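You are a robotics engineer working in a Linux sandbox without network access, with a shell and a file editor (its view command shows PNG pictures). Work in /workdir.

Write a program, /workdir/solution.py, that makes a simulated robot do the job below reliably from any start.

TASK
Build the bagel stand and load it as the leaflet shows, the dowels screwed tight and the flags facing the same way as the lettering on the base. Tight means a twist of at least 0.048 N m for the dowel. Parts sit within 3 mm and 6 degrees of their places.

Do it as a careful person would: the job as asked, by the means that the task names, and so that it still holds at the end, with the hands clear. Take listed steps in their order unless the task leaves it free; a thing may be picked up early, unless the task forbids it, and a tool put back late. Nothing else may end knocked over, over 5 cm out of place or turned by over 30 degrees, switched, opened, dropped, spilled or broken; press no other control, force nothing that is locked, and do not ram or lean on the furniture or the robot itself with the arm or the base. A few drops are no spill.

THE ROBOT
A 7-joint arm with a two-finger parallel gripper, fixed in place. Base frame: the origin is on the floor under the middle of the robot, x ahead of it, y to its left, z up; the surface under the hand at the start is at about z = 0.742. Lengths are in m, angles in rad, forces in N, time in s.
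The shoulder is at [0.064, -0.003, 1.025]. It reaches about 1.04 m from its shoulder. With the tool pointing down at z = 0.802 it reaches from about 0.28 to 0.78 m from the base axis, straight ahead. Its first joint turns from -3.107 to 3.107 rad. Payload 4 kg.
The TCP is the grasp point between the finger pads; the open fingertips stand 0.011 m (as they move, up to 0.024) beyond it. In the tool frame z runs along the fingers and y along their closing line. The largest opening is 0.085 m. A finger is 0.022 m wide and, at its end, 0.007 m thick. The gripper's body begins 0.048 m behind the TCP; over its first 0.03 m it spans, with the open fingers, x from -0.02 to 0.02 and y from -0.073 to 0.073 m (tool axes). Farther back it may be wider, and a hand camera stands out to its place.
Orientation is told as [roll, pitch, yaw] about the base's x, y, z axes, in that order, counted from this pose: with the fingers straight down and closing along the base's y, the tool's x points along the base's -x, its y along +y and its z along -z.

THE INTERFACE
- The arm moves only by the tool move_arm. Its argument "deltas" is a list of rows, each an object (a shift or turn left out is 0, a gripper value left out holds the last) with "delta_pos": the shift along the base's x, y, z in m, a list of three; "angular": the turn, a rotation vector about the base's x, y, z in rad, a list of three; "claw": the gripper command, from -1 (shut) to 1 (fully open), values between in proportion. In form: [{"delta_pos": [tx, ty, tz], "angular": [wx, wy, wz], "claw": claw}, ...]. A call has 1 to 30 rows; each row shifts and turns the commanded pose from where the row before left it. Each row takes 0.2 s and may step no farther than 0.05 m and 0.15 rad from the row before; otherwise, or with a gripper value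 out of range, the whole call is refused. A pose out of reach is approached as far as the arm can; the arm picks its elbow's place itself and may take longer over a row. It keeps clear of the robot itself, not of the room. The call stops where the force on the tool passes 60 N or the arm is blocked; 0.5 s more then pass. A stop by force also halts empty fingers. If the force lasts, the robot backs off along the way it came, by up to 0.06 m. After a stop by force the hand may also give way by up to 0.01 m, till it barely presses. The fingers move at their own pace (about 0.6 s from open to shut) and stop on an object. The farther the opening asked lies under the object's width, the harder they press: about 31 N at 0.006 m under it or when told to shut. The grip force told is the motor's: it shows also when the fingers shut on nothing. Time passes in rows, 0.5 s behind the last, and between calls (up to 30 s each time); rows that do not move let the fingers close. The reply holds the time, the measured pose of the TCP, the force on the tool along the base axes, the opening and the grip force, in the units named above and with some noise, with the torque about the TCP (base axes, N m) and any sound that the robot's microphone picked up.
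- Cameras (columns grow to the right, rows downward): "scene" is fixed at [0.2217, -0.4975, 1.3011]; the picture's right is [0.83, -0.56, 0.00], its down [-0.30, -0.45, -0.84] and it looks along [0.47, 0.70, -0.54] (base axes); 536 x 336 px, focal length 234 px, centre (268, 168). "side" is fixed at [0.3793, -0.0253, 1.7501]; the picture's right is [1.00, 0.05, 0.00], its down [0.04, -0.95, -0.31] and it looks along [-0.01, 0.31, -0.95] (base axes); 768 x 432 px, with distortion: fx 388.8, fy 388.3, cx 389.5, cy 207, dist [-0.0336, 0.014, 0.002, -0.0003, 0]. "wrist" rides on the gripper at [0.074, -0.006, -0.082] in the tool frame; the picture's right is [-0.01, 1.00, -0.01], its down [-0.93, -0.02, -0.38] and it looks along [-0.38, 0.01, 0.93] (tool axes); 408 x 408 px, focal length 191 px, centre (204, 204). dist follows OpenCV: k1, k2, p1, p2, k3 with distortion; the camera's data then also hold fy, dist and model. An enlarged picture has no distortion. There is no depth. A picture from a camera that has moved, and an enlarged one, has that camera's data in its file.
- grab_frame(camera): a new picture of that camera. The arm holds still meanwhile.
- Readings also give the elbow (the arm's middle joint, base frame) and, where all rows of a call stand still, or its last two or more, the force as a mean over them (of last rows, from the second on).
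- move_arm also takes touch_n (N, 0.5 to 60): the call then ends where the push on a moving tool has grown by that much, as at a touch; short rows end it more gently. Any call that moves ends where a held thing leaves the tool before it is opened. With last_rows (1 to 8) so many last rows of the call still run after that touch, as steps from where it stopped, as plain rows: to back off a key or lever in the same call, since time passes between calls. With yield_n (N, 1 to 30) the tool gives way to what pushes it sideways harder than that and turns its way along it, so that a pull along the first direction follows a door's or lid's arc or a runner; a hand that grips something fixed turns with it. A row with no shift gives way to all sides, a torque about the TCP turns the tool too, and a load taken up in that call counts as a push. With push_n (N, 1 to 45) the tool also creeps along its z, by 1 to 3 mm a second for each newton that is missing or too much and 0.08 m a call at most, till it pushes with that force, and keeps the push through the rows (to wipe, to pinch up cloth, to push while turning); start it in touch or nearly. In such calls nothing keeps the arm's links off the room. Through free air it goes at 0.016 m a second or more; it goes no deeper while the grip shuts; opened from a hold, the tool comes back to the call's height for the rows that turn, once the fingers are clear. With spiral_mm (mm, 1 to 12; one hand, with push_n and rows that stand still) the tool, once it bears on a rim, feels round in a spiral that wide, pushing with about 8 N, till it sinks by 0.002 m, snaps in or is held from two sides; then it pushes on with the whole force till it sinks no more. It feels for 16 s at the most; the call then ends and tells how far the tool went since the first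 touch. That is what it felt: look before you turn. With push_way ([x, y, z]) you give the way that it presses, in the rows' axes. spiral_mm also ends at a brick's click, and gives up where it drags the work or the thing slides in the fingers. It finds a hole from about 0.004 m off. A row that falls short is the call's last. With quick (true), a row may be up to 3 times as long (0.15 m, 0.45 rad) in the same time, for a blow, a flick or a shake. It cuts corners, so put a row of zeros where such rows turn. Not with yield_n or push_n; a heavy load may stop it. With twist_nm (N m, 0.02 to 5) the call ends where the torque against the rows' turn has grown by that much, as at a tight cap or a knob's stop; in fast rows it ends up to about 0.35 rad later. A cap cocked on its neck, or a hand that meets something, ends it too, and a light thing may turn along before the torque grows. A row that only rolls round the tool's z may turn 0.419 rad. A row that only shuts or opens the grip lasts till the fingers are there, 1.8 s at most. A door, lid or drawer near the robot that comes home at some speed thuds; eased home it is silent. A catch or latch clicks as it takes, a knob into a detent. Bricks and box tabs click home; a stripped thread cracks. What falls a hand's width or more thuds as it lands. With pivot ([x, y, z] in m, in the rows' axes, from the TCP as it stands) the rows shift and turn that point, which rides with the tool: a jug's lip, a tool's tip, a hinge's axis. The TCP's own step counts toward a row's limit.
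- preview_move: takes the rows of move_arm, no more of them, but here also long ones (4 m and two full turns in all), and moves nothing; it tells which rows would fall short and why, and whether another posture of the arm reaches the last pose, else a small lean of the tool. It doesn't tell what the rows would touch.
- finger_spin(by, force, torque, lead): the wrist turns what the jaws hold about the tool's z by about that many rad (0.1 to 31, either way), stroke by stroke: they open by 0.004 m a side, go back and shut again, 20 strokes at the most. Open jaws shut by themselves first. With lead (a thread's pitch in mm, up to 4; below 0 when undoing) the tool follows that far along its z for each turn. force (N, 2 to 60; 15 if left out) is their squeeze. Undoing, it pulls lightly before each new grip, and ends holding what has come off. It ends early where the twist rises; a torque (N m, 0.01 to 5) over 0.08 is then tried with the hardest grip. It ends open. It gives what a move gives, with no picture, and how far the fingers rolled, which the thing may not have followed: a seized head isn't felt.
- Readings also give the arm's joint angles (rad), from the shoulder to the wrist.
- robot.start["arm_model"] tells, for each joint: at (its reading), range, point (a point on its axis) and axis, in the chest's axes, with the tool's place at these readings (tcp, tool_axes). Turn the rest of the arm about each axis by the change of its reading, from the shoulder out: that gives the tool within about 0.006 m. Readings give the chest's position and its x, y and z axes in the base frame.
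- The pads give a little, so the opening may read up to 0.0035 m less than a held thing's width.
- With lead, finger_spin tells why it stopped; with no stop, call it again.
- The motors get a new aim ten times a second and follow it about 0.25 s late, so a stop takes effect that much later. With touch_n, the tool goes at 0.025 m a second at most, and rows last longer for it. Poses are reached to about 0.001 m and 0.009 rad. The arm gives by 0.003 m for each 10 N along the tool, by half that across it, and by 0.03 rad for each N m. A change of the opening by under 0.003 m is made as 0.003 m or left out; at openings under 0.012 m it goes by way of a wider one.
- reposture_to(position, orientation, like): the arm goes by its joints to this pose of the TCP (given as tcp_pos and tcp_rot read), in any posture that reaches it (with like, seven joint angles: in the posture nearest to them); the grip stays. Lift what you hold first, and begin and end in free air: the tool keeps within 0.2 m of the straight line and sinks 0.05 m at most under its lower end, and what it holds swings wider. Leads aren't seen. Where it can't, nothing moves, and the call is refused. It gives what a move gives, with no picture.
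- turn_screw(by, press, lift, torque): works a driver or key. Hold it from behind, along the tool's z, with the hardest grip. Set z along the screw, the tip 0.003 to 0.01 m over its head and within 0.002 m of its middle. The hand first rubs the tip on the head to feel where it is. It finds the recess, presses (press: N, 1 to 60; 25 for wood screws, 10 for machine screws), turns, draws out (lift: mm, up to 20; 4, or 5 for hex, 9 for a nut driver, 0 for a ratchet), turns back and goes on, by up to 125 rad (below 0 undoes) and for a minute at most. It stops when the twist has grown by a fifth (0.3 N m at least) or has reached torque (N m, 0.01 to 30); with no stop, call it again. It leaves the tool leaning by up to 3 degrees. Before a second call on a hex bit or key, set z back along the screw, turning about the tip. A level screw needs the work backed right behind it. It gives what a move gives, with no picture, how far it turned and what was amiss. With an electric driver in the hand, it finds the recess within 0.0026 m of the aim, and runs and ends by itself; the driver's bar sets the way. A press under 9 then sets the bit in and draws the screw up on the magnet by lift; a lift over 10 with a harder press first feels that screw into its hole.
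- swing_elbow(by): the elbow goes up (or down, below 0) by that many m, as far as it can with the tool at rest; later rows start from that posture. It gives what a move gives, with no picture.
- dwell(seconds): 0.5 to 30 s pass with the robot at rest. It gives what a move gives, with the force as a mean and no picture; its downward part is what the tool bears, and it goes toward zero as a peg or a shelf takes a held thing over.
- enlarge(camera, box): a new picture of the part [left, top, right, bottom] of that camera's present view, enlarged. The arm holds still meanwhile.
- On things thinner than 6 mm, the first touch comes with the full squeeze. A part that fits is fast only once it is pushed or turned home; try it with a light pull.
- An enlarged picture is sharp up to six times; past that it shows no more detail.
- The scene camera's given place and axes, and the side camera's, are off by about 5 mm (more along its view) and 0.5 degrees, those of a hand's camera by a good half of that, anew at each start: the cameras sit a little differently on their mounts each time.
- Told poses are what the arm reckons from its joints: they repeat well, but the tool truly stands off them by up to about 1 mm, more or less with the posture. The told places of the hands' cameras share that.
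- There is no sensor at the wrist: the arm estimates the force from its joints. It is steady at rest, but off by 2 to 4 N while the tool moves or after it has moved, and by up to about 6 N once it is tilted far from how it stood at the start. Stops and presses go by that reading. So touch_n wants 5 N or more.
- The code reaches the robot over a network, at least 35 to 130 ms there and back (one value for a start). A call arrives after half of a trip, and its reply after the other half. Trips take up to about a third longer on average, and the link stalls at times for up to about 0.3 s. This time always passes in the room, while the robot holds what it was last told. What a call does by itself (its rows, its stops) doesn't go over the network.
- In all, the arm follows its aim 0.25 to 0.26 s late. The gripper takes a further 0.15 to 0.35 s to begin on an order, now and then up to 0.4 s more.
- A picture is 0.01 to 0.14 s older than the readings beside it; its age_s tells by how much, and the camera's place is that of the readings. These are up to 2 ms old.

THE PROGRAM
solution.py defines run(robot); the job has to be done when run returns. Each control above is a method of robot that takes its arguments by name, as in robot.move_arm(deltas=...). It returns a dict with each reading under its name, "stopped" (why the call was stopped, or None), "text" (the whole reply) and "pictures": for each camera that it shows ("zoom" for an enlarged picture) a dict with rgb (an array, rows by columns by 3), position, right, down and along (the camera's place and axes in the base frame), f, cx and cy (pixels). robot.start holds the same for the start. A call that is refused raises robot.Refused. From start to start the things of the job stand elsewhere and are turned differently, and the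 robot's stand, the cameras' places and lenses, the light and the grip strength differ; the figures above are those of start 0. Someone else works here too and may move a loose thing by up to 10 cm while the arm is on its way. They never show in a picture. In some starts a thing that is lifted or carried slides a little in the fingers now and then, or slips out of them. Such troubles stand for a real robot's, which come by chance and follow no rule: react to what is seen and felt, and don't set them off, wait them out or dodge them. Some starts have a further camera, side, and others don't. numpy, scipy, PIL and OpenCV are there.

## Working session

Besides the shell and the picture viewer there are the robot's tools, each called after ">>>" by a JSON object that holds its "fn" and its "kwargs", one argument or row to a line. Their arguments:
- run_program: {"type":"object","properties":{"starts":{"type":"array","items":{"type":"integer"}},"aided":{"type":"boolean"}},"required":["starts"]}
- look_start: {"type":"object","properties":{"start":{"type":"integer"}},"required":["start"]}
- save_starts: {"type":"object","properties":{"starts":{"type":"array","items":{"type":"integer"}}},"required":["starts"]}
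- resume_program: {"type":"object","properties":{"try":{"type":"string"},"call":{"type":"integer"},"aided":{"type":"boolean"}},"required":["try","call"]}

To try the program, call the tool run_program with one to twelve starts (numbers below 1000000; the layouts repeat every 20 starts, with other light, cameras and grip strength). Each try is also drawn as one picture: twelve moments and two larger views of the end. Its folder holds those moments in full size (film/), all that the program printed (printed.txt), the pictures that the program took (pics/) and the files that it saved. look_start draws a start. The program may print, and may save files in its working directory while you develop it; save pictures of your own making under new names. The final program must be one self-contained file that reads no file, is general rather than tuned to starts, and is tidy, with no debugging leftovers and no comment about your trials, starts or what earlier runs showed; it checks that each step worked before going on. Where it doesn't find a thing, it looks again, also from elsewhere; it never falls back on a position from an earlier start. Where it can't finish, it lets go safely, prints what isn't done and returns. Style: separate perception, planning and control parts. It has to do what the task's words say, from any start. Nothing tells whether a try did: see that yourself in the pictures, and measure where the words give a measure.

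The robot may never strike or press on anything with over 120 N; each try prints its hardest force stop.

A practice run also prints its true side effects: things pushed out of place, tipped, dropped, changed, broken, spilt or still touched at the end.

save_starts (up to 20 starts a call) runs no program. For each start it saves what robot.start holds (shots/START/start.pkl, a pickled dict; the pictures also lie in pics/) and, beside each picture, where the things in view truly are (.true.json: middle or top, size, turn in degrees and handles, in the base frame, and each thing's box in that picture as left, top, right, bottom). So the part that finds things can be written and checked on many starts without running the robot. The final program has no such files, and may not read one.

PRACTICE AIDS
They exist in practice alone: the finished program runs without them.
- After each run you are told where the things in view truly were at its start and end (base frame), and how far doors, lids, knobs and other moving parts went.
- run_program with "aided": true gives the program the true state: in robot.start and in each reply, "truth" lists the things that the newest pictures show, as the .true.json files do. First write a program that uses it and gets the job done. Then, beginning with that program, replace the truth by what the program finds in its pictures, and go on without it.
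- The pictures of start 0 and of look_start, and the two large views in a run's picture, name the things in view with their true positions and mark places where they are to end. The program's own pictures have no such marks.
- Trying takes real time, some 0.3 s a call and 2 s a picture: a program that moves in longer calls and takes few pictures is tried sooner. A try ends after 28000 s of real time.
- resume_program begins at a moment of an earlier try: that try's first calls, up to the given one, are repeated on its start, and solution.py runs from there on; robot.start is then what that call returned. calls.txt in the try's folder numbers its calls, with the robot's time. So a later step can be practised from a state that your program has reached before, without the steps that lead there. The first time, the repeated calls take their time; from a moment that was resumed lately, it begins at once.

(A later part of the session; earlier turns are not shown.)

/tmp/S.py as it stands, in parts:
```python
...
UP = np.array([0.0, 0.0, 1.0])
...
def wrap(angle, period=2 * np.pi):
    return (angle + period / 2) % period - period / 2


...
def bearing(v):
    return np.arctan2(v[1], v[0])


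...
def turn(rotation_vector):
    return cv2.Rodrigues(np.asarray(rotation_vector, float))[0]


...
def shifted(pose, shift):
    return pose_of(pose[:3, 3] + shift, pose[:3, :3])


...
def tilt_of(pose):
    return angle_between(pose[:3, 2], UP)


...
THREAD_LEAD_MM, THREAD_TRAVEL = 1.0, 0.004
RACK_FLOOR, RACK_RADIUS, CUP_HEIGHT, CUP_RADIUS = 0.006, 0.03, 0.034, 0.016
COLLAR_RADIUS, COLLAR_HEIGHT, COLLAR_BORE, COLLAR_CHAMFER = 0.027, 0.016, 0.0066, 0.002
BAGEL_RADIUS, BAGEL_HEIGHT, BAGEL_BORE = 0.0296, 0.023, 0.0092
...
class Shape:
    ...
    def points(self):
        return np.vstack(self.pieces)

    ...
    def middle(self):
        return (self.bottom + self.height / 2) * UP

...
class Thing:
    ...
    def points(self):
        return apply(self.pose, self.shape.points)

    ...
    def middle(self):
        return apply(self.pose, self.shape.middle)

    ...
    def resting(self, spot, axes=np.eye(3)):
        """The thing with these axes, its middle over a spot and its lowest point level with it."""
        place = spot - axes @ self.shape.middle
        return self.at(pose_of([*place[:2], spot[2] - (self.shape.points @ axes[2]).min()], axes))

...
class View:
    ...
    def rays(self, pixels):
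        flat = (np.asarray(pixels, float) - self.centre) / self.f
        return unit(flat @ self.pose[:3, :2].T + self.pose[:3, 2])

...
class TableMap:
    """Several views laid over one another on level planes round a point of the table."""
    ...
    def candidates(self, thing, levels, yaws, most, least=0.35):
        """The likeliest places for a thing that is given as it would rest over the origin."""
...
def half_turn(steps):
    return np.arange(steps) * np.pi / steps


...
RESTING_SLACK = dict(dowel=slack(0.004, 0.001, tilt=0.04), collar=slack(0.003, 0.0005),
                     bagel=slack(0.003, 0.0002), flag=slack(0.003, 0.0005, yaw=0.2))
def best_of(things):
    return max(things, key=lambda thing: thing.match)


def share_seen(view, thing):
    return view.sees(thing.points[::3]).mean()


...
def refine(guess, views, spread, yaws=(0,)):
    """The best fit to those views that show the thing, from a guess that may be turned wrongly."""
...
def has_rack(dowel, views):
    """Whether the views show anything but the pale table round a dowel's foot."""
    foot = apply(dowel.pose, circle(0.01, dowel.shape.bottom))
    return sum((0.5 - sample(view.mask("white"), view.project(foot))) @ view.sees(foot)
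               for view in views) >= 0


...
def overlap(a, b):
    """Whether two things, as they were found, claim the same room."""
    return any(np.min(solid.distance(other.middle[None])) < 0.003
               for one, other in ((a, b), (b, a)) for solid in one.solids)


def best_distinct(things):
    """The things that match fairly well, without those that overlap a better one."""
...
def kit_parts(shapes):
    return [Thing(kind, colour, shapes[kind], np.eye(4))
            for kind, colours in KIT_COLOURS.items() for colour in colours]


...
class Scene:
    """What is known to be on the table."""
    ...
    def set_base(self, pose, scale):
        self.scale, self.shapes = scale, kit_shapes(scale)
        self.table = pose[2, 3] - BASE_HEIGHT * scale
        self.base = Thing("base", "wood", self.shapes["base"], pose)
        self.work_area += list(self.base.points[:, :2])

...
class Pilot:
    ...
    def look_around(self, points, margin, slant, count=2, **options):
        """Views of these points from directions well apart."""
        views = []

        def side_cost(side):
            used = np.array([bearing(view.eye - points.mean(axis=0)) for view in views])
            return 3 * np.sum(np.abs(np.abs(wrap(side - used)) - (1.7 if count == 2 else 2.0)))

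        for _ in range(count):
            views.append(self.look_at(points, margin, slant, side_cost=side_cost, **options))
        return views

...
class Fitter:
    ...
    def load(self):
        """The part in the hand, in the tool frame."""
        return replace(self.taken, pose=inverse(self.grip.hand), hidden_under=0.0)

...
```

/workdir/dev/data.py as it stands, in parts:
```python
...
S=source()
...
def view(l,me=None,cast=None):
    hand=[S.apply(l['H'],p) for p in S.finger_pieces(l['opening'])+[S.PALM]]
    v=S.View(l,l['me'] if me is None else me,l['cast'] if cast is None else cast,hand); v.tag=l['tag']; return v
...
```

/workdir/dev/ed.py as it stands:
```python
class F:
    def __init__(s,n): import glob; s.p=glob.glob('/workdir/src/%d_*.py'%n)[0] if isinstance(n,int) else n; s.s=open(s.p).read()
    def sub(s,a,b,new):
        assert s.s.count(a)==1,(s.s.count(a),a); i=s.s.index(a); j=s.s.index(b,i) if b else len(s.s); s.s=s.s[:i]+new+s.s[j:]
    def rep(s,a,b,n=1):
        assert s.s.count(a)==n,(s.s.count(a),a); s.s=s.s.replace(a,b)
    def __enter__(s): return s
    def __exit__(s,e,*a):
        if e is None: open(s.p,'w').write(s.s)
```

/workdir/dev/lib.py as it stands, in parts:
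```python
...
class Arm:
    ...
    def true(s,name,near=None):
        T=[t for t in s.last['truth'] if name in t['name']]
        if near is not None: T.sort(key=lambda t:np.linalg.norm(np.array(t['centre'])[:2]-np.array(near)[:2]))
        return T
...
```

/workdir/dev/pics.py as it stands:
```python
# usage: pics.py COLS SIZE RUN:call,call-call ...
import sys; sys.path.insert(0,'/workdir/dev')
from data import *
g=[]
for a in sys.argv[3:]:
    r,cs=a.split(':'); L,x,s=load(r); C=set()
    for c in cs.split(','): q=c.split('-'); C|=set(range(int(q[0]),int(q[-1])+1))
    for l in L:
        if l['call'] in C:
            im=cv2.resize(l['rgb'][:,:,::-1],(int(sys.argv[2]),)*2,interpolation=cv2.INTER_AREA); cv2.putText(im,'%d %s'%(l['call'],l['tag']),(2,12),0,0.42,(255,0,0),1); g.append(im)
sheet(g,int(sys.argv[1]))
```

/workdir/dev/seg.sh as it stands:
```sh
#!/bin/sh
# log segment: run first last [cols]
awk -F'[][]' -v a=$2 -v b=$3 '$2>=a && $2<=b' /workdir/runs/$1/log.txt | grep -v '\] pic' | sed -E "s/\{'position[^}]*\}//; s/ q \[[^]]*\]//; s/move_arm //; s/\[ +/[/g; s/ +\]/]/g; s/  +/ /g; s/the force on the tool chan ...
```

View /workdir/v/a.png

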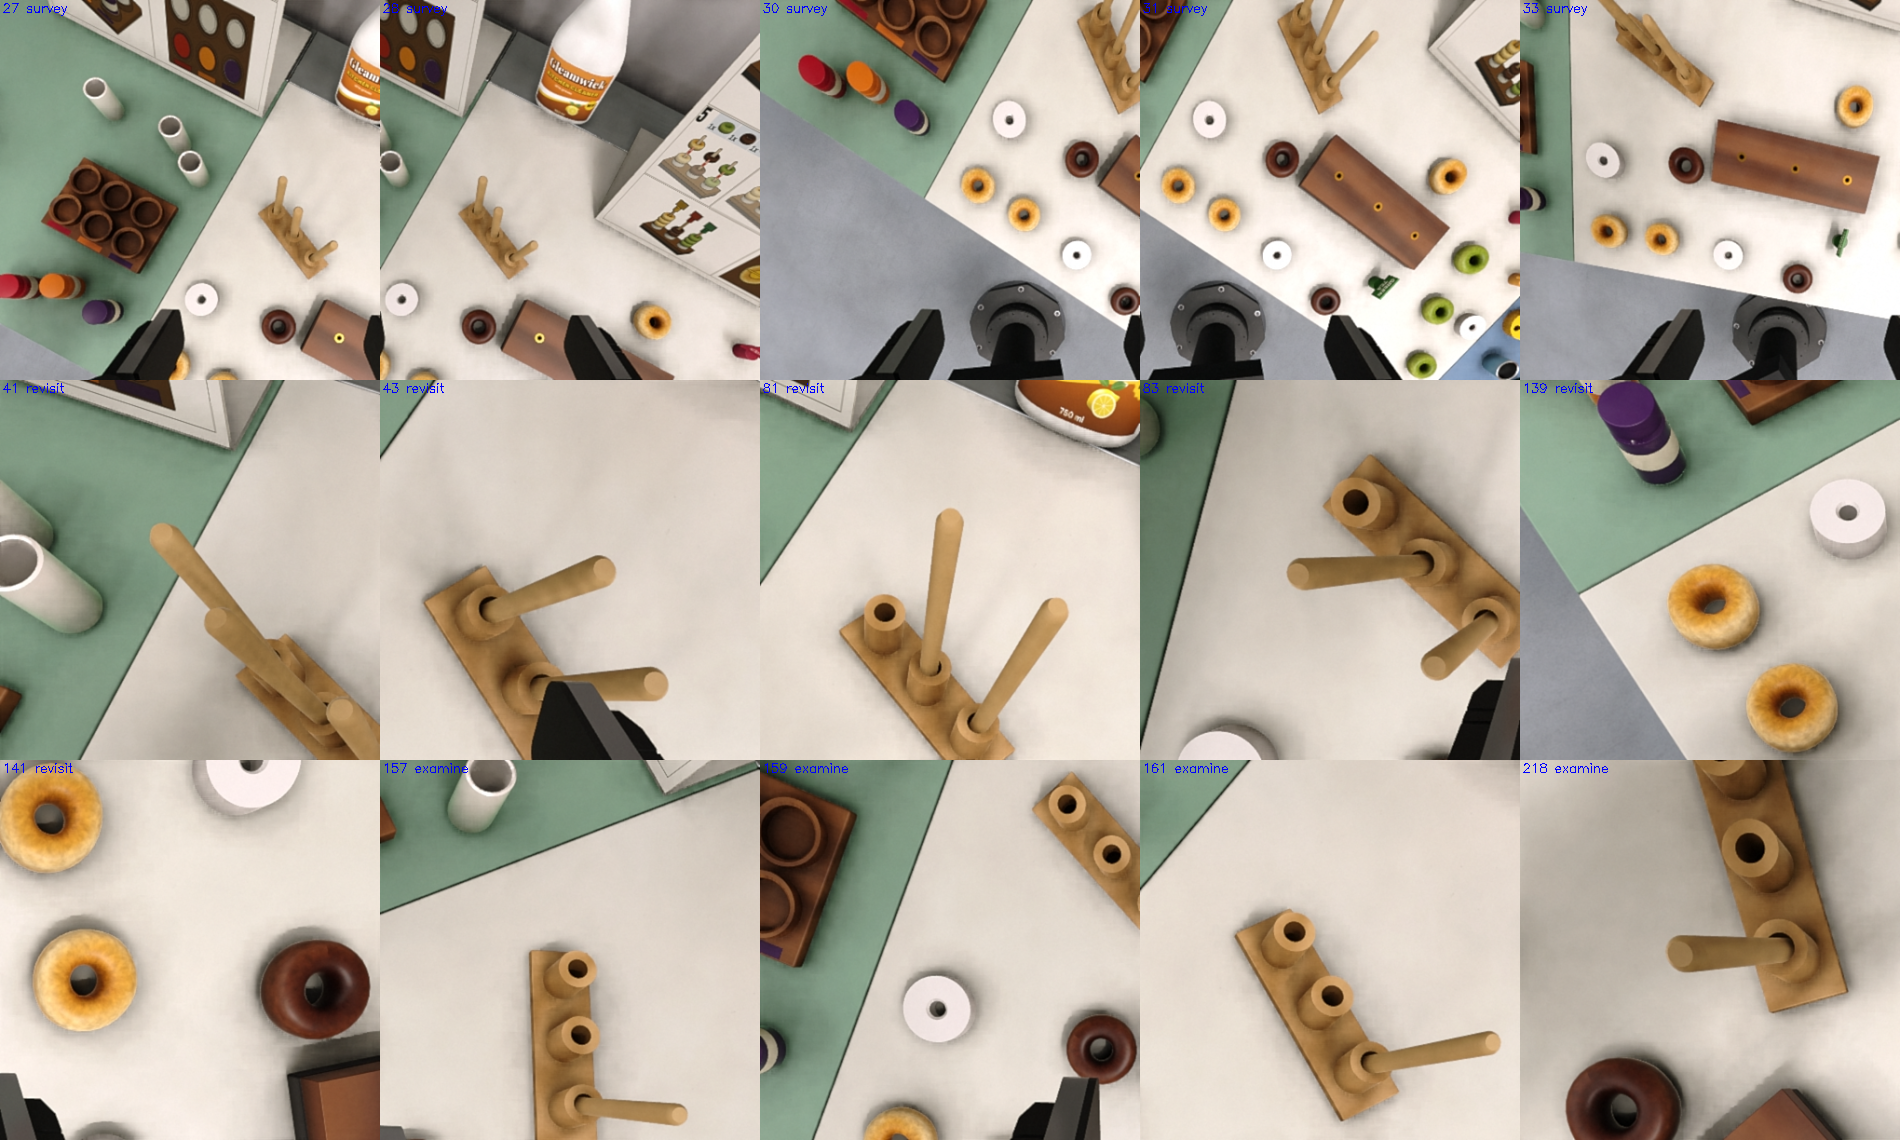

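```bash
cd /workdir && sed -n 420,640p src/2_perception.py; grep -h "CHOSE dowel" runs/0[4-6]*/log.txt | sed 's/.*tilt \([0-9.]*\).*/\1/' | sort | uniq -c
```

```text
        return found


def half_turn(steps):
    return np.arange(steps) * np.pi / steps


def base_candidates(views, middle, table, shape, least):
    """Where the base may be, the likeliest first; which end is which stays open."""
    base = Thing("base", "wood", shape, np.eye(4)).resting(table * UP)
    chart = TableMap(views, middle, 0.6, 2 * MAP_CELL)
    return chart.candidates(base, [base.position[2] - 0.002], half_turn(36), 3, least)


def find_insert(view, guess, reach):
    """The pixel at the middle of the base's dark hole nearest to the guess, or None."""
    grey = view.rgb[..., :2].mean(axis=2)
    dark = (grey < 0.5 * np.median(grey[view.mask("wood") > 0] if view.mask("wood").any() else 0))
    holes = []
    for contour in cv2.findContours(dark.astype(np.uint8), cv2.RETR_LIST, cv2.CHAIN_APPROX_NONE)[0]:
        if len(contour) < 12:
            continue
        rim = (1000 * (view.on_level(contour[:, 0], guess[2]) - guess))[:, :2].astype(np.float32)
        middle, sizes, _ = cv2.fitEllipse(rim)
        radii = np.array(sizes) / 2000 / INSERT_RADIUS
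        smooth = abs(cv2.contourArea(rim) - np.pi * np.prod(sizes) / 4) < 0.05 * np.prod(sizes)
        if smooth and 0.6 < radii.min() and radii.max() < min(1.3, 1.2 * radii.min()):
            holes.append(np.append(middle, 0) / 1000)
    nearest = min(holes, key=norm, default=None)
    return None if nearest is None or norm(nearest) > reach else view.project(guess + nearest)


def hole_places(base_pose, scale):
    return apply(base_pose, np.outer([-1, 0, 1], [PITCH * scale, 0, 0]))


def calibrate(sightings, base_pose):
    """The base's pose, the kit's scale and the camera's mount error that explain the sightings.

    A sighting is (view, number of the hole, its pixel). The worst miss is returned as well.
    """
    first = np.concatenate([base_pose[:3, 3], [bearing(base_pose[:3, 0]), 1], np.zeros(6)])
    doubt = np.array([0.02, 0.02, 0.01, 0.2, 0.05] + [0.003, 0.003, 0.005] + [0.005] * 3)

    def unpack(x):
        return upright(x[:3], x[3]), x[4], pose_of(x[5:8], turn(x[8:]))

    def misses(x):
        pose, scale, mount_error = unpack(x)
        holes, errors = hole_places(pose, scale), []
        for view, number, pixel in sightings:
            local = apply(inverse(told_pose(view.picture) @ mount_error), holes[number])
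            errors.extend(local[:2] - local[2] * (pixel - view.centre) / view.f)
        return np.array(errors)

    best = least_squares(lambda x: np.append(misses(x) / 0.0002, (x - first) / doubt), first,
                         x_scale=doubt, loss="soft_l1", f_scale=2).x
    return *unpack(best), np.abs(misses(best)).max()


def side_face(base, side):
    """A grid of points on the middle of the base's long side toward +y (1) or -y (-1)."""
    length, width, height = 2 * base.shape.solids[0].half
    x, z = np.meshgrid(np.linspace(-0.2, 0.2, 200) * length, np.linspace(-0.2, -0.8, 24) * height)
    return apply(base.pose, np.dstack([x, np.full_like(x, side * width / 2), z]))


def lettering_score(view, face):
    """How strongly light and dark strokes alternate all along a side of the base."""
    grey = sample(view.rgb, view.project(face)).min(axis=2)
    strokes = np.abs(cv2.blur(grey, (3, 5)) - cv2.blur(grey, (17, 5)))
    return float(np.median(strokes.mean(axis=0).reshape(10, -1).mean(axis=1)))


BASE_SLACK = slack(0.004, yaw=0.04)
RESTING_SLACK = dict(dowel=slack(0.004, 0.001, tilt=0.04), collar=slack(0.003, 0.0005),
                     bagel=slack(0.003, 0.0002), flag=slack(0.003, 0.0005, yaw=0.2))


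def best_of(things):
    return max(things, key=lambda thing: thing.match)


def share_seen(view, thing):
    return view.sees(thing.points[::3]).mean()


def is_gone(thing, views):
    """Whether the views show the place of a thing, and not the thing."""
    views = [view for view in views if share_seen(view, thing) > 0.9]
    return bool(views) and fit(thing, views, RESTING_SLACK[thing.kind] / 2).match < 0.3


def refine(guess, views, spread, yaws=(0,)):
    """The best fit to those views that show the thing, from a guess that may be turned wrongly."""
    views = sorted(views, key=lambda view: -share_seen(view, guess))[:4]
    if share_seen(views[0], guess) < 0.6:
        return replace(guess, match=0.0)
    starts = [guess.at(pose_of(guess.position, turn(yaw * UP) @ guess.pose[:3, :3]))
              for yaw in yaws]
    best = best_of(fit(start, views, spread) for start in starts)
    return best_of([best, fit(best, views, spread)]) if 0.25 < best.match < SURE_MATCH else best


def has_rack(dowel, views):
    """Whether the views show anything but the pale table round a dowel's foot."""
    foot = apply(dowel.pose, circle(0.01, dowel.shape.bottom))
    return sum((0.5 - sample(view.mask("white"), view.project(foot))) @ view.sees(foot)
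               for view in views) >= 0


def find_standing(chart, part, level):
    """Parts like this one that stand on a level the right way up; dowels stand in their rack."""
    part, yaws, most = part.resting(level * UP), [0], 6
    sections = dict(dowel=(0.45, 0.65, 0.85, 1.0), collar=(0.9,), bagel=(0.55,),
                    flag=(0.2, 0.55, 0.9))[part.kind]
    if part.kind == "dowel":
        part = replace(part, pose=shifted(part.pose, RACK_FLOOR * UP),
                       hidden_under=level + CUP_HEIGHT)
    if part.kind == "flag":
        yaws, most = half_turn(12), 4
    levels = level + np.array(sections) * part.shape.height
    found = [refine(guess, chart.views, RESTING_SLACK[part.kind], yaws[::4])
             for guess in chart.candidates(part, levels, yaws, most, 0.3)]
    return [thing for thing in found if thing.kind != "dowel" or has_rack(thing, chart.views)]


def overlap(a, b):
    """Whether two things, as they were found, claim the same room."""
    return any(np.min(solid.distance(other.middle[None])) < 0.003
               for one, other in ((a, b), (b, a)) for solid in one.solids)


def best_distinct(things):
    """The things that match fairly well, without those that overlap a better one."""
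    kept = []
    for thing in sorted(things, key=lambda thing: -thing.match):
        if thing.match > FAIR_MATCH and not any(overlap(thing, other) for other in kept):
            kept.append(thing)
    return kept


def kit_parts(shapes):
    return [Thing(kind, colour, shapes[kind], np.eye(4))
            for kind, colours in KIT_COLOURS.items() for colour in colours]


# ---- Finding parts that have fallen, and may lie any way up.

def bare_wood(view, base):
    """Where a view shows the base itself and not something that lies on it."""
    within = cv2.dilate(paint_hulls(view.free.shape, [view.project(base.points)]), np.ones((5, 5)))
    if not np.any(within * view.free):
        return within
    tone = np.log(cv2.blur(view.rgb, (3, 3)) + 0.04) @ [[1, 0, 0.5], [-1, -1, 0.5], [0, 1, 0]]
    red, blue, light = cv2.split(tone - np.median(tone[within * view.free > 0], axis=0))
    return within * (np.hypot(red / 0.15, blue / 0.3) < 1) * (light < 0.3)


def traces(view, part, base):
    """Where a view shows a part's colour; for a white part, as pale as the table, white's edges."""
    mask, pixel = view.mask(part.colour), float(view.eye[2] - base.position[2]) / view.f
    if part.colour == "white":
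        steps = cv2.morphologyEx(view.rgb, cv2.MORPH_GRADIENT, np.ones((3, 3))).mean(axis=2)
        edges = (steps > max(3 * np.median(steps), 0.03)) * cv2.dilate(mask, np.ones((3, 3)))
        distance = cv2.distanceTransform(np.uint8(edges * view.free == 0), cv2.DIST_L2, 3)
        return view.free / (1 + (distance * pixel / 0.002) ** 2)
    mask = cv2.medianBlur(np.float32(mask * (1 - bare_wood(view, base))), 3)
    if part.kind == "flag":  # fill in its letters
        mask = cv2.morphologyEx(mask, cv2.MORPH_CLOSE, np.ones((2 * int(0.002 / pixel) + 3,) * 2))
    return view.free * cv2.blur(mask, (3, 3))


def probes(part, count=70):
    """Points of a part, from its middle, that leave traces in a view, and points that don't."""
    shape = part.shape
    if part.colour == "white":
        outer, _, bore = shape.rims
        face, beyond = (outer + bore)[::2] / 2, 1.25 * outer[::2]
        return np.vstack([outer, bore[::3]]), np.vstack([face, beyond])
    low, high = shape.points.min(axis=0) - 0.01, shape.points.max(axis=0) + 0.01
    cloud = low + (high - low) * Halton(3, scramble=False).random(4000)
    gaps = shape.distance(cloud)
    return [cloud[chosen][:count] - shape.middle
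            for chosen in ((gaps < 0) & (gaps > -0.002), (gaps > 0.004) & (gaps < 0.009))]


def tumbled_candidates(views, part, base, low, high):
    """Likely poses of a part that lies in the box between two corners, the likeliest first.

    Random poses are scored by how they cover the part's traces; the best are varied further.
    """
    random = np.random.default_rng(0)
    images = [np.dstack([traces(view, part, base), view.free]) for view in views]
    inside, around = probes(part)

    def traced(points):
        total = sum(sample(image, view.project(points)) for view, image in zip(views, images))
        return (total[..., 0] / np.maximum(total[..., 1], 2)) ** 2 * (points[..., 2] > low[2])

    def fittest(places, turns):
        axes = turns.as_matrix()
        inner, outer = [traced(places[:, None] + cloud @ axes.transpose(0, 2, 1)).mean(axis=1)
                        for cloud in (inside, around)]
        order = np.argsort(0.7 * outer - inner)
        niches = np.round(np.hstack([places / 0.04, axes[:, :, 2] / 0.6]))[order]
        best = order[np.sort(np.unique(niches, axis=0, return_index=True)[1])[:120]]
        return places[best], turns[best]

    seeds = random.uniform(low, high, (400, 500, 3))
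    seeds = seeds[traced(seeds) > 0.5]
    if not len(seeds):
        return []
    turns = Rotation.from_quat(random.normal(size=(8000, 4)))
    places, turns = fittest(random.choice(seeds, 8000) - turns.apply(random.choice(inside, 8000)),
                            turns)
    for step in np.geomspace(0.008, 0.001, 9):
        parents = np.repeat(np.arange(len(places)), 20)
        noise = random.normal(size=(len(parents), 6)) * step
        noise[::20] = 0
        twist = Rotation.from_rotvec(noise[:, 3:] / norm(inside, axis=1).mean())
     26 0.05
     98 0.06
      3 0.07
      1 0.20
      1 1.56
     17 1.57
      1 1.61
      1 1.82
      1 1.84
      1 1.89
```

```bash
cd /workdir && cat dev/t44.py; cat dev/truth.py; cat dev/t34.py | head -20; dev/seg.sh 063_start1096 220 240 | cut -c1-170; python3 - <<'E'
import json,glob
for s in (1096,1036,16,36,1016):
  for g in glob.glob('/workdir/shots/%d/pics/*.true.json'%s):
    T=json.load(open(g)); T=T if isinstance(T,list) else T['things']
    D=[t for t in T if 'dowel' in t['name']]
    if len(D)>=3:
        for t in D: print(s,{k:v for k,v in t.items() if k not in('box',)})
        break
E
```

```text
# survey detection over all cached starts: matches of true parts and best false ones
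import sys,os; sys.path.insert(0,'/workdir/dev')
import data; from data import *
if os.environ.get('SRC'): S=data.S=source(os.environ['SRC']+'/[1-4]_*.py')
from collections import defaultdict
from multiprocessing import Pool
C=pickle.load(open('/workdir/v/surveys.pkl','rb')); GAIN=float(os.environ.get('GAIN',1))
def one(s):
    cv2.setNumThreads(1)
    c=C[s]; sc=S.Scene(); sc.set_base(c['pose'],c['scale'])
    Ls=[dict(l,rgb=np.clip(l['rgb']*GAIN,0,255).astype(np.uint8)) for l in c['V']]
    cast=np.median([S.paper_colour(l['rgb']) for l in Ls],axis=0)
    V=[view(l,c['me'],cast) for l in Ls]
    lf=[q for v in V for q in S.read_leaflets(v,sc.table)]
    if lf: V=[v.screened_by([S.best_of(lf).board]) for v in V]
    ch=S.TableMap(V,sc.base.position,0.6)
    F=[t for p in S.kit_parts(sc.shapes) for t in S.find_standing(ch,p,sc.table) if S.distance_outside(sc.base.points[:,:2],t.middle[None])>0]
    T=truth(s%20); out=[]
    for t in F:
        near=[u for u in T if np.linalg.norm(t.middle[:2]-u['centre'][:2])<0.008]
        out.append((t.kind,t.colour,t.pose,t.match,'ok' if any(NAMES[u['name']]==(t.kind,t.colour) for u in near) else 'swap' if near else 'false'))
    for u in T:
        if not any((t.kind,t.colour)==NAMES[u['name']] and np.linalg.norm(t.middle[:2]-u['centre'][:2])<0.008 for t in F): out.append((*NAMES[u['name']],S.pose_of(u['centre']),0,'ok'))
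    return s,out,sorted([(round(q.match,2),q.bagels,q.flags) for q in lf],reverse=True)
starts=[int(a) for a in sys.argv[1:]] or sorted(C)
R=Pool(2).map(one,starts,1); pickle.dump(R,open('/tmp/t44.pkl','wb'))
St=defaultdict(list)
for s,o,lf in R:
    for k,c,p,m,w in o:
        if k=='dowel' and w=='false' and m>0.68: w='ok'
        St[c,w].append((round(m,2),s))
for (c,w),v in sorted(St.items()):
    v.sort(reverse=w!='ok')
    if w=='ok' or v[0][0]>0.3: print(c,w,len(v),'med %.2f'%np.median([a for a,_ in v]),v[:7])
print('leaflet',sorted((float(lf[0][0]) if lf else 0,len(lf),len({q[1:] for q in lf}),s) for s,o,lf in R)[:5])
import json,glob,numpy as np
def truth(s):
    T={}
    for f in glob.glob(f'/workdir/shots/{s}/pics/*.true.json'):
        for t in json.load(open(f))['things']: T[(t['name'],tuple(t['centre']))]=t
    return list(T.values())
if __name__=='__main__':
  for s in range(20):
    T=truth(s)
    r=lambda n:sorted(round(float(np.hypot(t['centre'][0]-0.06,t['centre'][1])),2) for t in T if any(k in t['name'] for k in n))
    P=np.array([t['centre'][:2] for t in T if t['name']!='dowel']); D=np.linalg.norm(P[:,None]-P,axis=2)+np.eye(len(P))
    print(s,r(['dowel']),r(['flag']),r(['bagel','collar'])[:1],r(['bagel','collar'])[-3:],D.min().round(3))
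import sys; sys.path.insert(0,'/workdir/dev')
from data import *
def scene_of(x,d):
    sc=S.Scene(); sc.set_base(d['pose'],d['scale'])
    sc.stages=[[S.Step(*s) for s in st] for st in d['stages']]; sc.done=[S.Step(*s) for s in d['done']]; sc.loose=[S.Thing(k,c,sc.shapes[k],p,m,h) for k,c,p,m,h in d['loose']]
    b=S.Solid(*d['fix'][-2]); sc.boards=[S.Thing('board','white',S.board_shape(*2*b.half[:2]),b.pose@S.pose_of([0,0,0.002]))]; sc.cups=[S.Solid(*s) for s in d['cups']]; sc.work_area=d['area']
    return sc,S.Planner(sc,S.Reach(x['start']),x['mount'])
if __name__=='__main__':
  D=[]
  for r in sorted(glob.glob('/workdir/runs/04[89]_start*')):
    x=pickle.load(open(r+'/x.pkl','rb'))
    for d in x['states'].values():
        sc,pl=scene_of(x,d)
        if not sc.open_stages or not sc.seat(sc.open_stages[0][0]).is_ring: continue
        needed={p:s for s in reversed(sc.open_stages[0]) for p in S.alike(s,sc.loose)}
        for p,s in sorted(needed.items(),key=lambda q:pl.rank(q[0])):
            plan=pl.grasp(p,s)
            if plan: break
        t,g=plan; c,de=pl.delivery(s,g); h=g.hand_at(t); hd=S.shifted(de.seated.pose,de.drop*S.UP)@g.hand
        g1=min(pl.gaps(S.backed_off(h,k),g.opening,sc.solids(but=p)[1:]).min() for k in (0,.5,1))
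[220] STRAYS [('beech', '0.89', [0.297, 0.709, 0.814], 11)]
[221] grasp 2 t641 [0.2084 0.754 0.9803] F [0.3 -0.8 -0.9] op 0.0304 0.0N 
[222] reposture_to grasp 0 t646 [0.299 0.6956 0.9239] F [-0.8 -0.9 -1.3] op 0.0304 0.2N 
[223] fit grasp dowel beech m 1.00 d [0.1 -0. 0.2] rot [0. -0. 0.1] [0.3002 0.6952 0.8826]
[224] grasp 2 t647 [0.3003 0.695 0.9139] F [-0.5 0.1 -0.5] op 0.0304 0.1N 
[225] grasp 11 {'touch_n': 7} t650 [0.2994 0.695 0.8733] F [0.8 -2.9 0.2] op 0.0304 0.0N 
[226] grasp 2 t652 [0.3005 0.6944 0.8741] F [0.4 -2.5 0.5] op 0.0112 57.6N 
[226] CHOSE dowel beech [0.3001 0.6952 0.8824] m 0.89 tilt 0.20 lean 0.25 w 0.011 op 0.032 skew 0.0
[227] take 7 t654 [0.3005 0.6947 0.9242] F [0.6 -1.8 -0.4] op 0.0112 57.8N 
[228] line_up 2 t655 [0.3005 0.6947 0.9441] F [1. -0.5 -0.3] op 0.0112 57.0N 
[229] reposture_to line_up 0 t657 [0.4363 0.4572 0.944] F [-0.8 -0.7 -1.3] op 0.0112 57.8N 
[230] line_up 2 t658 [0.4368 0.4573 0.9146] F [-1.4 -1.4 -0.2] op 0.0112 57.2N 
[231] fit measure_load dowel beech m 0.78 d [0.5 1. -0.] rot [-0.6 0.1 0.] [0.4376 0.4602 0.923]
[231] entry [-0.1 0.1 0.]
[232] poise 3 t659 [0.4403 0.4776 0.9113] F [-1.7 -0.4 -1.3] op 0.0112 57.5N 
[233] fit measure_load dowel beech m 0.78 d [-0.5 -0.4 -0.] rot [0.1 -0. 0.] [0.4405 0.48 0.9197]
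[234] poise 2 t660 [0.4406 0.4785 0.9123] F [-1.4 -0.8 0.] op 0.0112 57.5N 
[235] thread_on 18 {'touch_n': 6} t664 [0.4407 0.4785 0.8924] F [-1.8 -1.2 -1.1] op 0.0112 57.2N stopped in row 15: 
[236] let_go 2 t665 [0.4407 0.4785 0.8923] F [-1.8 -1.2 -1.6] op 0.0256 0.1N 
[237] thread_on 4 t667 [0.4411 0.4782 0.9425] F [-0.2 -2.4 -1.3] op 0.0260 0.0N 
[238] tighten 2 t668 [0.4411 0.4782 0.9425] F [-0.4 -2.5 -1.5] op 0.0356 0.0N 
[239] tighten 2 t669 [0.4406 0.4785 0.9697] F [-2.1 -0.8 -1.] op 0.0356 0.5N 
[240] reposture_to tighten 0 t672 [0.4397 0.4812 0.9697] F [-1.7 -2.1 -0.5] op 0.0356 0.0N 
```

```bash
cd /workdir && sed -n 640,700p src/2_perception.py; python3 dev/pics.py 6 300 063_start1096:143-161,178-191,208-214
```

```text
        twist = Rotation.from_rotvec(noise[:, 3:] / norm(inside, axis=1).mean())
        places, turns = fittest(places[parents] + noise[:, :3], twist * turns[parents])
    return [part.at(pose_of(place - axes @ part.shape.middle, axes))
            for place, axes in zip(places, turns.as_matrix())]


def spread_out(things, most, distance, angle=np.inf):
    """The first of the things that differ from one another in place or in their axis."""
    kept = []
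    for thing in things:
        if all(norm(thing.middle - other.middle) > distance
               or angle_between(thing.pose[:3, 2], other.pose[:3, 2]) > angle for other in kept):
            kept.append(thing)
    return kept[:most]


def fit_tumbled(guess, views):
    """The best fit from a guess that may be off in any way."""
    angle = 0.008 / np.ptp(guess.shape.points, axis=0).max()
    spread = slack(0.003, 0.003, angle, angle)
    spread[:3, 3:] = angle * np.cross(np.eye(3), guess.position - guess.middle).T
    spins = (0, -0.4, 0.4) if guess.kind == "flag" else (0,)
    return best_of(refine(guess.spun(spin), views, spread) for spin in spins)


def fit_lying_dowel(guess, views):
    """The dowel as fitted by its shaft, then slid and reversed to where its ends are seen."""
    views = [view.unshaded() for view in views]
    shaft = replace(guess.shape, pieces=guess.shape.pieces[:1])
    seen = replace(fit_tumbled(replace(guess, shape=shaft), views), shape=guess.shape)

    def end_edges(dowel):
        score = 0
        for view in views:
            points, normals, _ = outline(dowel, view, 300)
            ends = np.abs((points - dowel.middle) @ dowel.pose[:3, 2]) > 0.41 * dowel.shape.height
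            if ends.any():
                score += ends.sum() * (edge_share(dowel, view, points[ends], normals[ends]) - 0.3)
        return score

    if seen.match < 0.3:
        return seen
    reverse = replace(replace(seen, shape=shaft).overturned(), shape=guess.shape)
    seen = max((dowel.at(dowel.pose @ pose_of(shift * UP)) for dowel in (seen, reverse)
                for shift in np.linspace(-0.015, 0.015, 16)), key=end_edges)
    return fit(seen, views, slack(0.0007, 0.0007, 0.005, 0.005))


def find_tumbled(views, part, base, known, spot, reach):
    """The best match for a part within reach of a spot, other than the things that are known."""
    table, open_views = base.points[:, 2].min(), [view.without(known) for view in views]
    box = np.append(spot[:2] - reach, table), np.append(spot[:2] + reach, table + 0.16)
    guesses = spread_out(tumbled_candidates(open_views, part, base, *box), 5, 0.015, 0.4)
    found = [(fit_lying_dowel if part.kind == "dowel" else fit_tumbled)(guess, views)
             for guess in guesses]
    return best_of([replace(part, match=0.0)] + [
        thing for thing in found if not any(overlap(thing, other) for other in known)])


def underside_score(bagel, view):
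    """Over 0 where the side that is taken for a bagel's top shows the underside's pale patch."""
```

View /workdir/v/a.png

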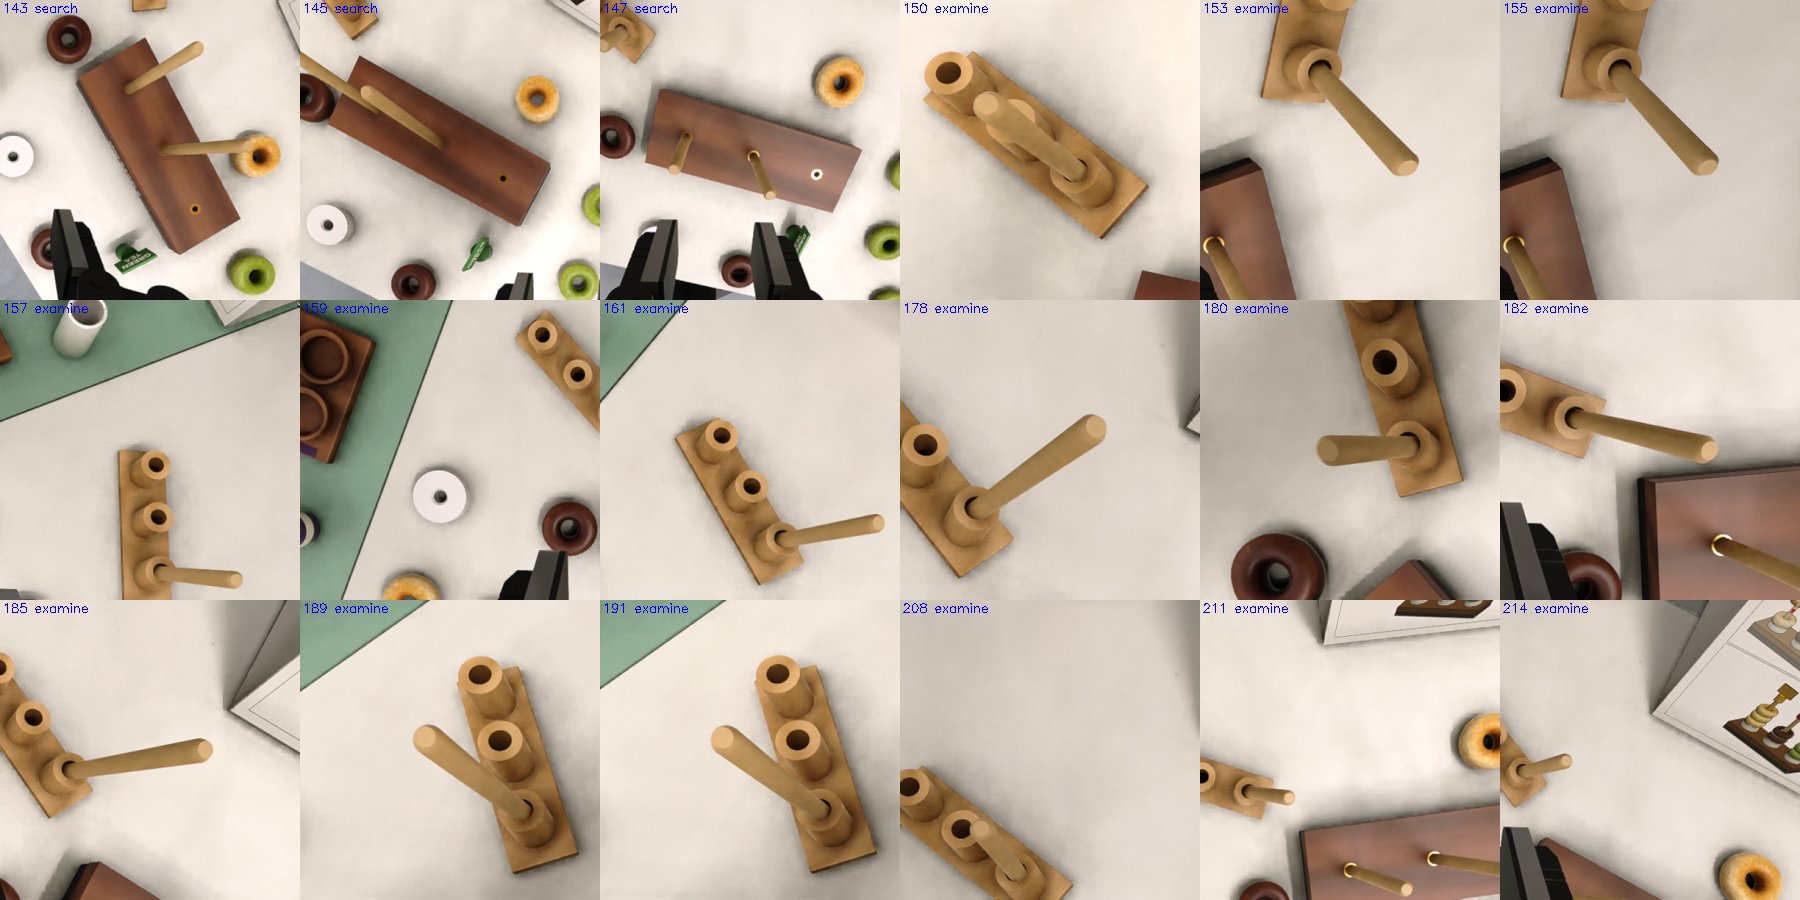

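```bash
cd /workdir && python3 - <<'E'
import sys; sys.path.insert(0,'dev')
from ed import F
with F(2) as f:
    f.rep('''def find_standing(chart, part, level):
    """Parts like this one that stand on a level the right way up; dowels stand in their rack."""
    part, yaws, most = part.resting(level * UP), [0], 6
    sections = dict(dowel=(0.45, 0.65, 0.85, 1.0), collar=(0.9,), bagel=(0.55,),
                    flag=(0.2, 0.55, 0.9))[part.kind]
    if part.kind == "dowel":
        part = replace(part, pose=shifted(part.pose, RACK_FLOOR * UP),
                       hidden_under=level + CUP_HEIGHT)
    if part.kind == "flag":
        yaws, most = half_turn(12), 4
    levels = level + np.array(sections) * part.shape.height
    found = [refine(guess, chart.views, RESTING_SLACK[part.kind], yaws[::4])
             for guess in chart.candidates(part, levels, yaws, most, 0.3)]
    return [thing for thing in found if thing.kind != "dowel" or has_rack(thing, chart.views)]
''','''def find_racked(chart, dowel, table):
    """The dowels that stand in their rack, nearly upright or leaning."""
    dowel, floor = replace(dowel, hidden_under=table + CUP_HEIGHT), (table + RACK_FLOOR) * UP
    levels = table + np.array([0.45, 0.65, 0.85, 1.0]) * dowel.shape.height
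    found = [refine(guess, chart.views, RESTING_SLACK["dowel"])
             for axes, yaws in ((np.eye(3), [0]), (turn([RACK_LEAN, 0, 0]), 2 * half_turn(12)))
             for guess in chart.candidates(dowel.resting(floor, axes), levels, yaws, 6, 0.3)]
    return [thing for thing in found if has_rack(thing, chart.views)]


def find_standing(chart, part, table):
    """Parts like this one that stand on the table the right way up."""
    if part.kind == "dowel":
        return find_racked(chart, part, table)
    yaws, most = (half_turn(12), 4) if part.kind == "flag" else ([0], 6)
    sections = dict(collar=(0.9,), bagel=(0.55,), flag=(0.2, 0.55, 0.9))[part.kind]
    levels = table + np.array(sections) * part.shape.height
    return [refine(guess, chart.views, RESTING_SLACK[part.kind], yaws[::4])
            for guess in chart.candidates(part.resting(table * UP), levels, yaws, most, 0.3)]
''')
    f.rep('''    return best_of([replace(part, match=0.0)] + [
        thing for thing in found if not any(overlap(thing, other) for other in known)])
''','''    return best_of([replace(part, match=0.0)] + [
        thing for thing in found if not any(overlap(thing, other) for other in known)
        and sum(share_seen(view, thing) > 0.4 for view in views) > 1])
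''')
with F(1) as f:
    f.rep('''RACK_FLOOR, RACK_RADIUS, CUP_HEIGHT, CUP_RADIUS = 0.006, 0.03, 0.034, 0.016
''','''RACK_FLOOR, RACK_RADIUS, RACK_LEAN, CUP_HEIGHT, CUP_RADIUS = 0.006, 0.03, 0.17, 0.034, 0.016
''')
with F(4) as f:
    f.rep('''            used = np.array([bearing(view.eye - points.mean(axis=0)) for view in views])
            return 3 * np.sum(np.abs(np.abs(wrap(side - used)) - (1.7 if count == 2 else 2.0)))
''','''            used = np.array([bearing(view.eye - points.mean(axis=0)) for view in views])
            return 3 * len(used) * np.max(np.abs(np.abs(wrap(side - used)) - apart), initial=0)
''')
    f.rep('''        views = []

        def side_cost(side):''','''        views, apart = [], 1.7 if count == 2 else 2.0

        def side_cost(side):''')
E
cat > dev/t54.py <<'E'
# racked dowels in the survey and revisit views of runs
import sys,time; sys.path.insert(0,'/workdir/dev')
from data import *
for r in sys.argv[1:]:
    L,x,s=load(r); sc=S.Scene(); sc.set_base(x['pose'],x['scale']); d=S.kit_parts(sc.shapes)[0]
    sv=[l for l in L if l['tag']=='survey']; G=[(sv[i:i+10],0.6) for i in range(0,len(sv),10)]
    G+=[([a,b],0.16) for a,b in zip(L,L[1:]) if a['tag']==b['tag']=='revisit'][:3]
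    for g,rad in G:
        V=[view(l,cast=L[-1]['cast']) for l in g]
        c=sc.base.position
        if rad<.5:
            A=sum(np.eye(3)-np.outer(d_,d_) for d_ in [v.rays([204,204]) for v in V]); c=np.linalg.solve(A,sum((np.eye(3)-np.outer(d_,d_))@v.eye for v in V for d_ in [v.rays([204,204])]))
        t0=time.time(); F=S.find_standing(S.TableMap(V,c,rad),d,sc.table)
        print(s,g[0]['call'],rad,'%.1fs'%(time.time()-t0),len(F),[(t.middle[:2].round(3).tolist(),round(t.match,2),round(float(S.tilt_of(t.pose)),2)) for t in S.best_distinct(F)])
E
python3 dev/t54.py 063_start1096 063_start1062 063_start29 063_start1071
```

```text
1096 21 0.6 2.7s 11 [([0.256, 0.8], 1.0, 0.04), ([0.296, 0.715], 1.0, 0.05), ([0.273, 0.765], 1.0, 0.11)]
1096 123 0.6 2.7s 11 [([0.297, 0.709], 0.98, 0.2), ([0.308, 0.589], 0.84, 0.01), ([0.111, 0.56], 0.57, 0.08), ([0.65, 0.264], 0.56, 0.03)]
1096 163 0.6 2.7s 8 [([0.297, 0.709], 0.99, 0.2), ([0.309, 0.589], 0.86, 0.03), ([0.119, 0.532], 0.55, 0.11)]
1096 193 0.6 2.9s 9 [([0.308, 0.589], 0.83, 0.03), ([0.296, 0.709], 0.75, 0.22), ([0.072, 0.596], 0.59, 0.08)]
1096 41 0.16 0.4s 3 [([0.271, 0.762], 1.0, 0.06), ([0.256, 0.802], 0.98, 0.06)]
1096 81 0.16 0.3s 4 [([0.271, 0.76], 1.0, 0.05), ([0.296, 0.715], 1.0, 0.05)]
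1096 139 0.16 0.6s 2 []
1062 21 0.6 2.7s 9 [([0.224, 0.734], 1.0, 0.06), ([0.179, 0.761], 1.0, 0.16), ([0.134, 0.775], 0.93, 0.06), ([0.212, 0.712], 0.66, 0.15)]
1062 42 0.16 0.6s 4 [([0.177, 0.754], 1.0, 0.06), ([0.224, 0.735], 1.0, 0.06)]
1062 79 0.16 0.4s 5 [([0.134, 0.775], 1.0, 0.06), ([0.177, 0.754], 1.0, 0.06)]
1062 118 0.16 0.4s 2 [([0.134, 0.774], 1.0, 0.06)]
29 22 0.6 2.7s 11 [([0.426, 0.615], 1.0, 0.05), ([0.42, 0.565], 1.0, 0.06), ([0.418, 0.519], 0.98, 0.06), ([0.428, 0.518], 0.85, 0.15)]
29 231 0.6 2.7s 8 [([0.516, 0.218], 0.78, 0.05)]
29 617 0.6 2.9s 12 [([0.476, 0.299], 0.77, 0.03), ([0.513, 0.218], 0.56, 0.15)]
29 43 0.16 0.5s 6 [([0.418, 0.518], 1.0, 0.06), ([0.418, 0.564], 0.96, 0.06), ([0.425, 0.614], 0.9, 0.05), ([0.429, 0.516], 0.84, 0.15)]
29 78 0.16 0.6s 6 [([0.426, 0.614], 1.0, 0.06), ([0.419, 0.564], 1.0, 0.06)]
29 121 0.16 0.6s 3 [([0.425, 0.614], 1.0, 0.06), ([0.395, 0.563], 0.66, 0.19)]
1071 29 0.6 2.6s 10 [([0.261, 0.607], 1.0, 0.04), ([0.209, 0.69], 0.91, 0.06), ([0.237, 0.646], 0.82, 0.03), ([0.243, 0.654], 0.8, 0.17)]
1071 354 0.6 2.7s 9 [([0.4, 0.364], 0.76, 0.03), ([0.467, 0.314], 0.67, 0.16)]
1071 51 0.16 0.6s 8 [([0.263, 0.607], 1.0, 0.06), ([0.238, 0.646], 0.96, 0.06), ([0.209, 0.691], 0.78, 0.16), ([0.214, 0.682], 0.72, 0.05)]
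1071 88 0.16 0.7s 6 [([0.209, 0.69], 1.0, 0.05), ([0.237, 0.646], 1.0, 0.05)]
1071 127 0.16 0.5s 6 [([0.21, 0.689], 1.0, 0.06), ([0.233, 0.622], 0.71, 0.06)]
```

```bash
cd /workdir && time python3 dev/t44.py
```

```text
beech false 80 med 0.46 [(0.67, 1061), (0.67, 45), (0.66, 67), (0.66, 61), (0.65, 65), (0.62, 49), (0.58, 71)]
beech ok 228 med 0.96 [(0, 71), (0.68, 45), (0.68, 57), (0.68, 61), (0.68, 79), (0.68, 1083), (0.69, 43)]
brown false 117 med 0.29 [(0.53, 49), (0.52, 68), (0.52, 51), (0.5, 50), (0.49, 1036), (0.49, 72), (0.49, 58)]
brown ok 78 med 0.99 [(0.79, 72), (0.85, 66), (0.9, 68), (0.91, 45), (0.91, 46), (0.91, 62), (0.92, 45)]
golden false 102 med 0.21 [(0.58, 63), (0.53, 56), (0.46, 73), (0.44, 57), (0.44, 40), (0.42, 61), (0.42, 48)]
golden ok 117 med 0.94 [(0.79, 45), (0.82, 51), (0.87, 56), (0.87, 56), (0.87, 68), (0.87, 1100), (0.88, 62)]
golden swap 5 med 0.42 [(0.47, 40), (0.43, 56), (0.42, 63), (0.38, 1036), (0.32, 1036)]
green false 72 med 0.46 [(0.62, 1036), (0.58, 49), (0.56, 67), (0.55, 67), (0.54, 1036), (0.54, 73), (0.53, 1058)]
green ok 39 med 0.94 [(0.75, 1100), (0.77, 62), (0.78, 45), (0.82, 73), (0.82, 1036), (0.84, 56), (0.87, 51)]
lime ok 117 med 0.98 [(0.9, 43), (0.9, 57), (0.91, 79), (0.92, 43), (0.92, 46), (0.92, 56), (0.92, 68)]
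red false 100 med 0.40 [(0.54, 72), (0.54, 71), (0.53, 64), (0.52, 1036), (0.51, 1061), (0.51, 66), (0.5, 68)]
red ok 39 med 0.95 [(0.71, 56), (0.71, 62), (0.79, 51), (0.83, 65), (0.84, 45), (0.84, 75), (0.86, 43)]
white false 117 med 0.00 [(0.39, 1061), (0.31, 65), (0.3, 64), (0.3, 54), (0.3, 48), (0.28, 73), (0.27, 47)]
white ok 117 med 0.96 [(0.61, 51), (0.67, 45), (0.71, 68), (0.72, 41), (0.73, 45), (0.76, 50), (0.78, 41)]
yellow false 74 med 0.37 [(0.5, 60), (0.48, 64), (0.48, 58), (0.47, 73), (0.46, 57), (0.46, 40), (0.45, 73)]
yellow ok 39 med 0.87 [(0.62, 62), (0.67, 43), (0.7, 1098), (0.71, 40), (0.72, 51), (0.74, 1058), (0.76, 64)]
yellow swap 5 med 0.38 [(0.39, 47), (0.38, 79), (0.38, 65), (0.36, 46), (0.32, 45)]
leaflet [(1.84, 2, 1, 45), (1.85, 1, 1, 46), (1.88, 2, 1, 43), (1.89, 2, 1, 1083), (1.91, 1, 1, 64)]
real	4m1.297s
user	7m29.664s
sys	0m4.415s
```

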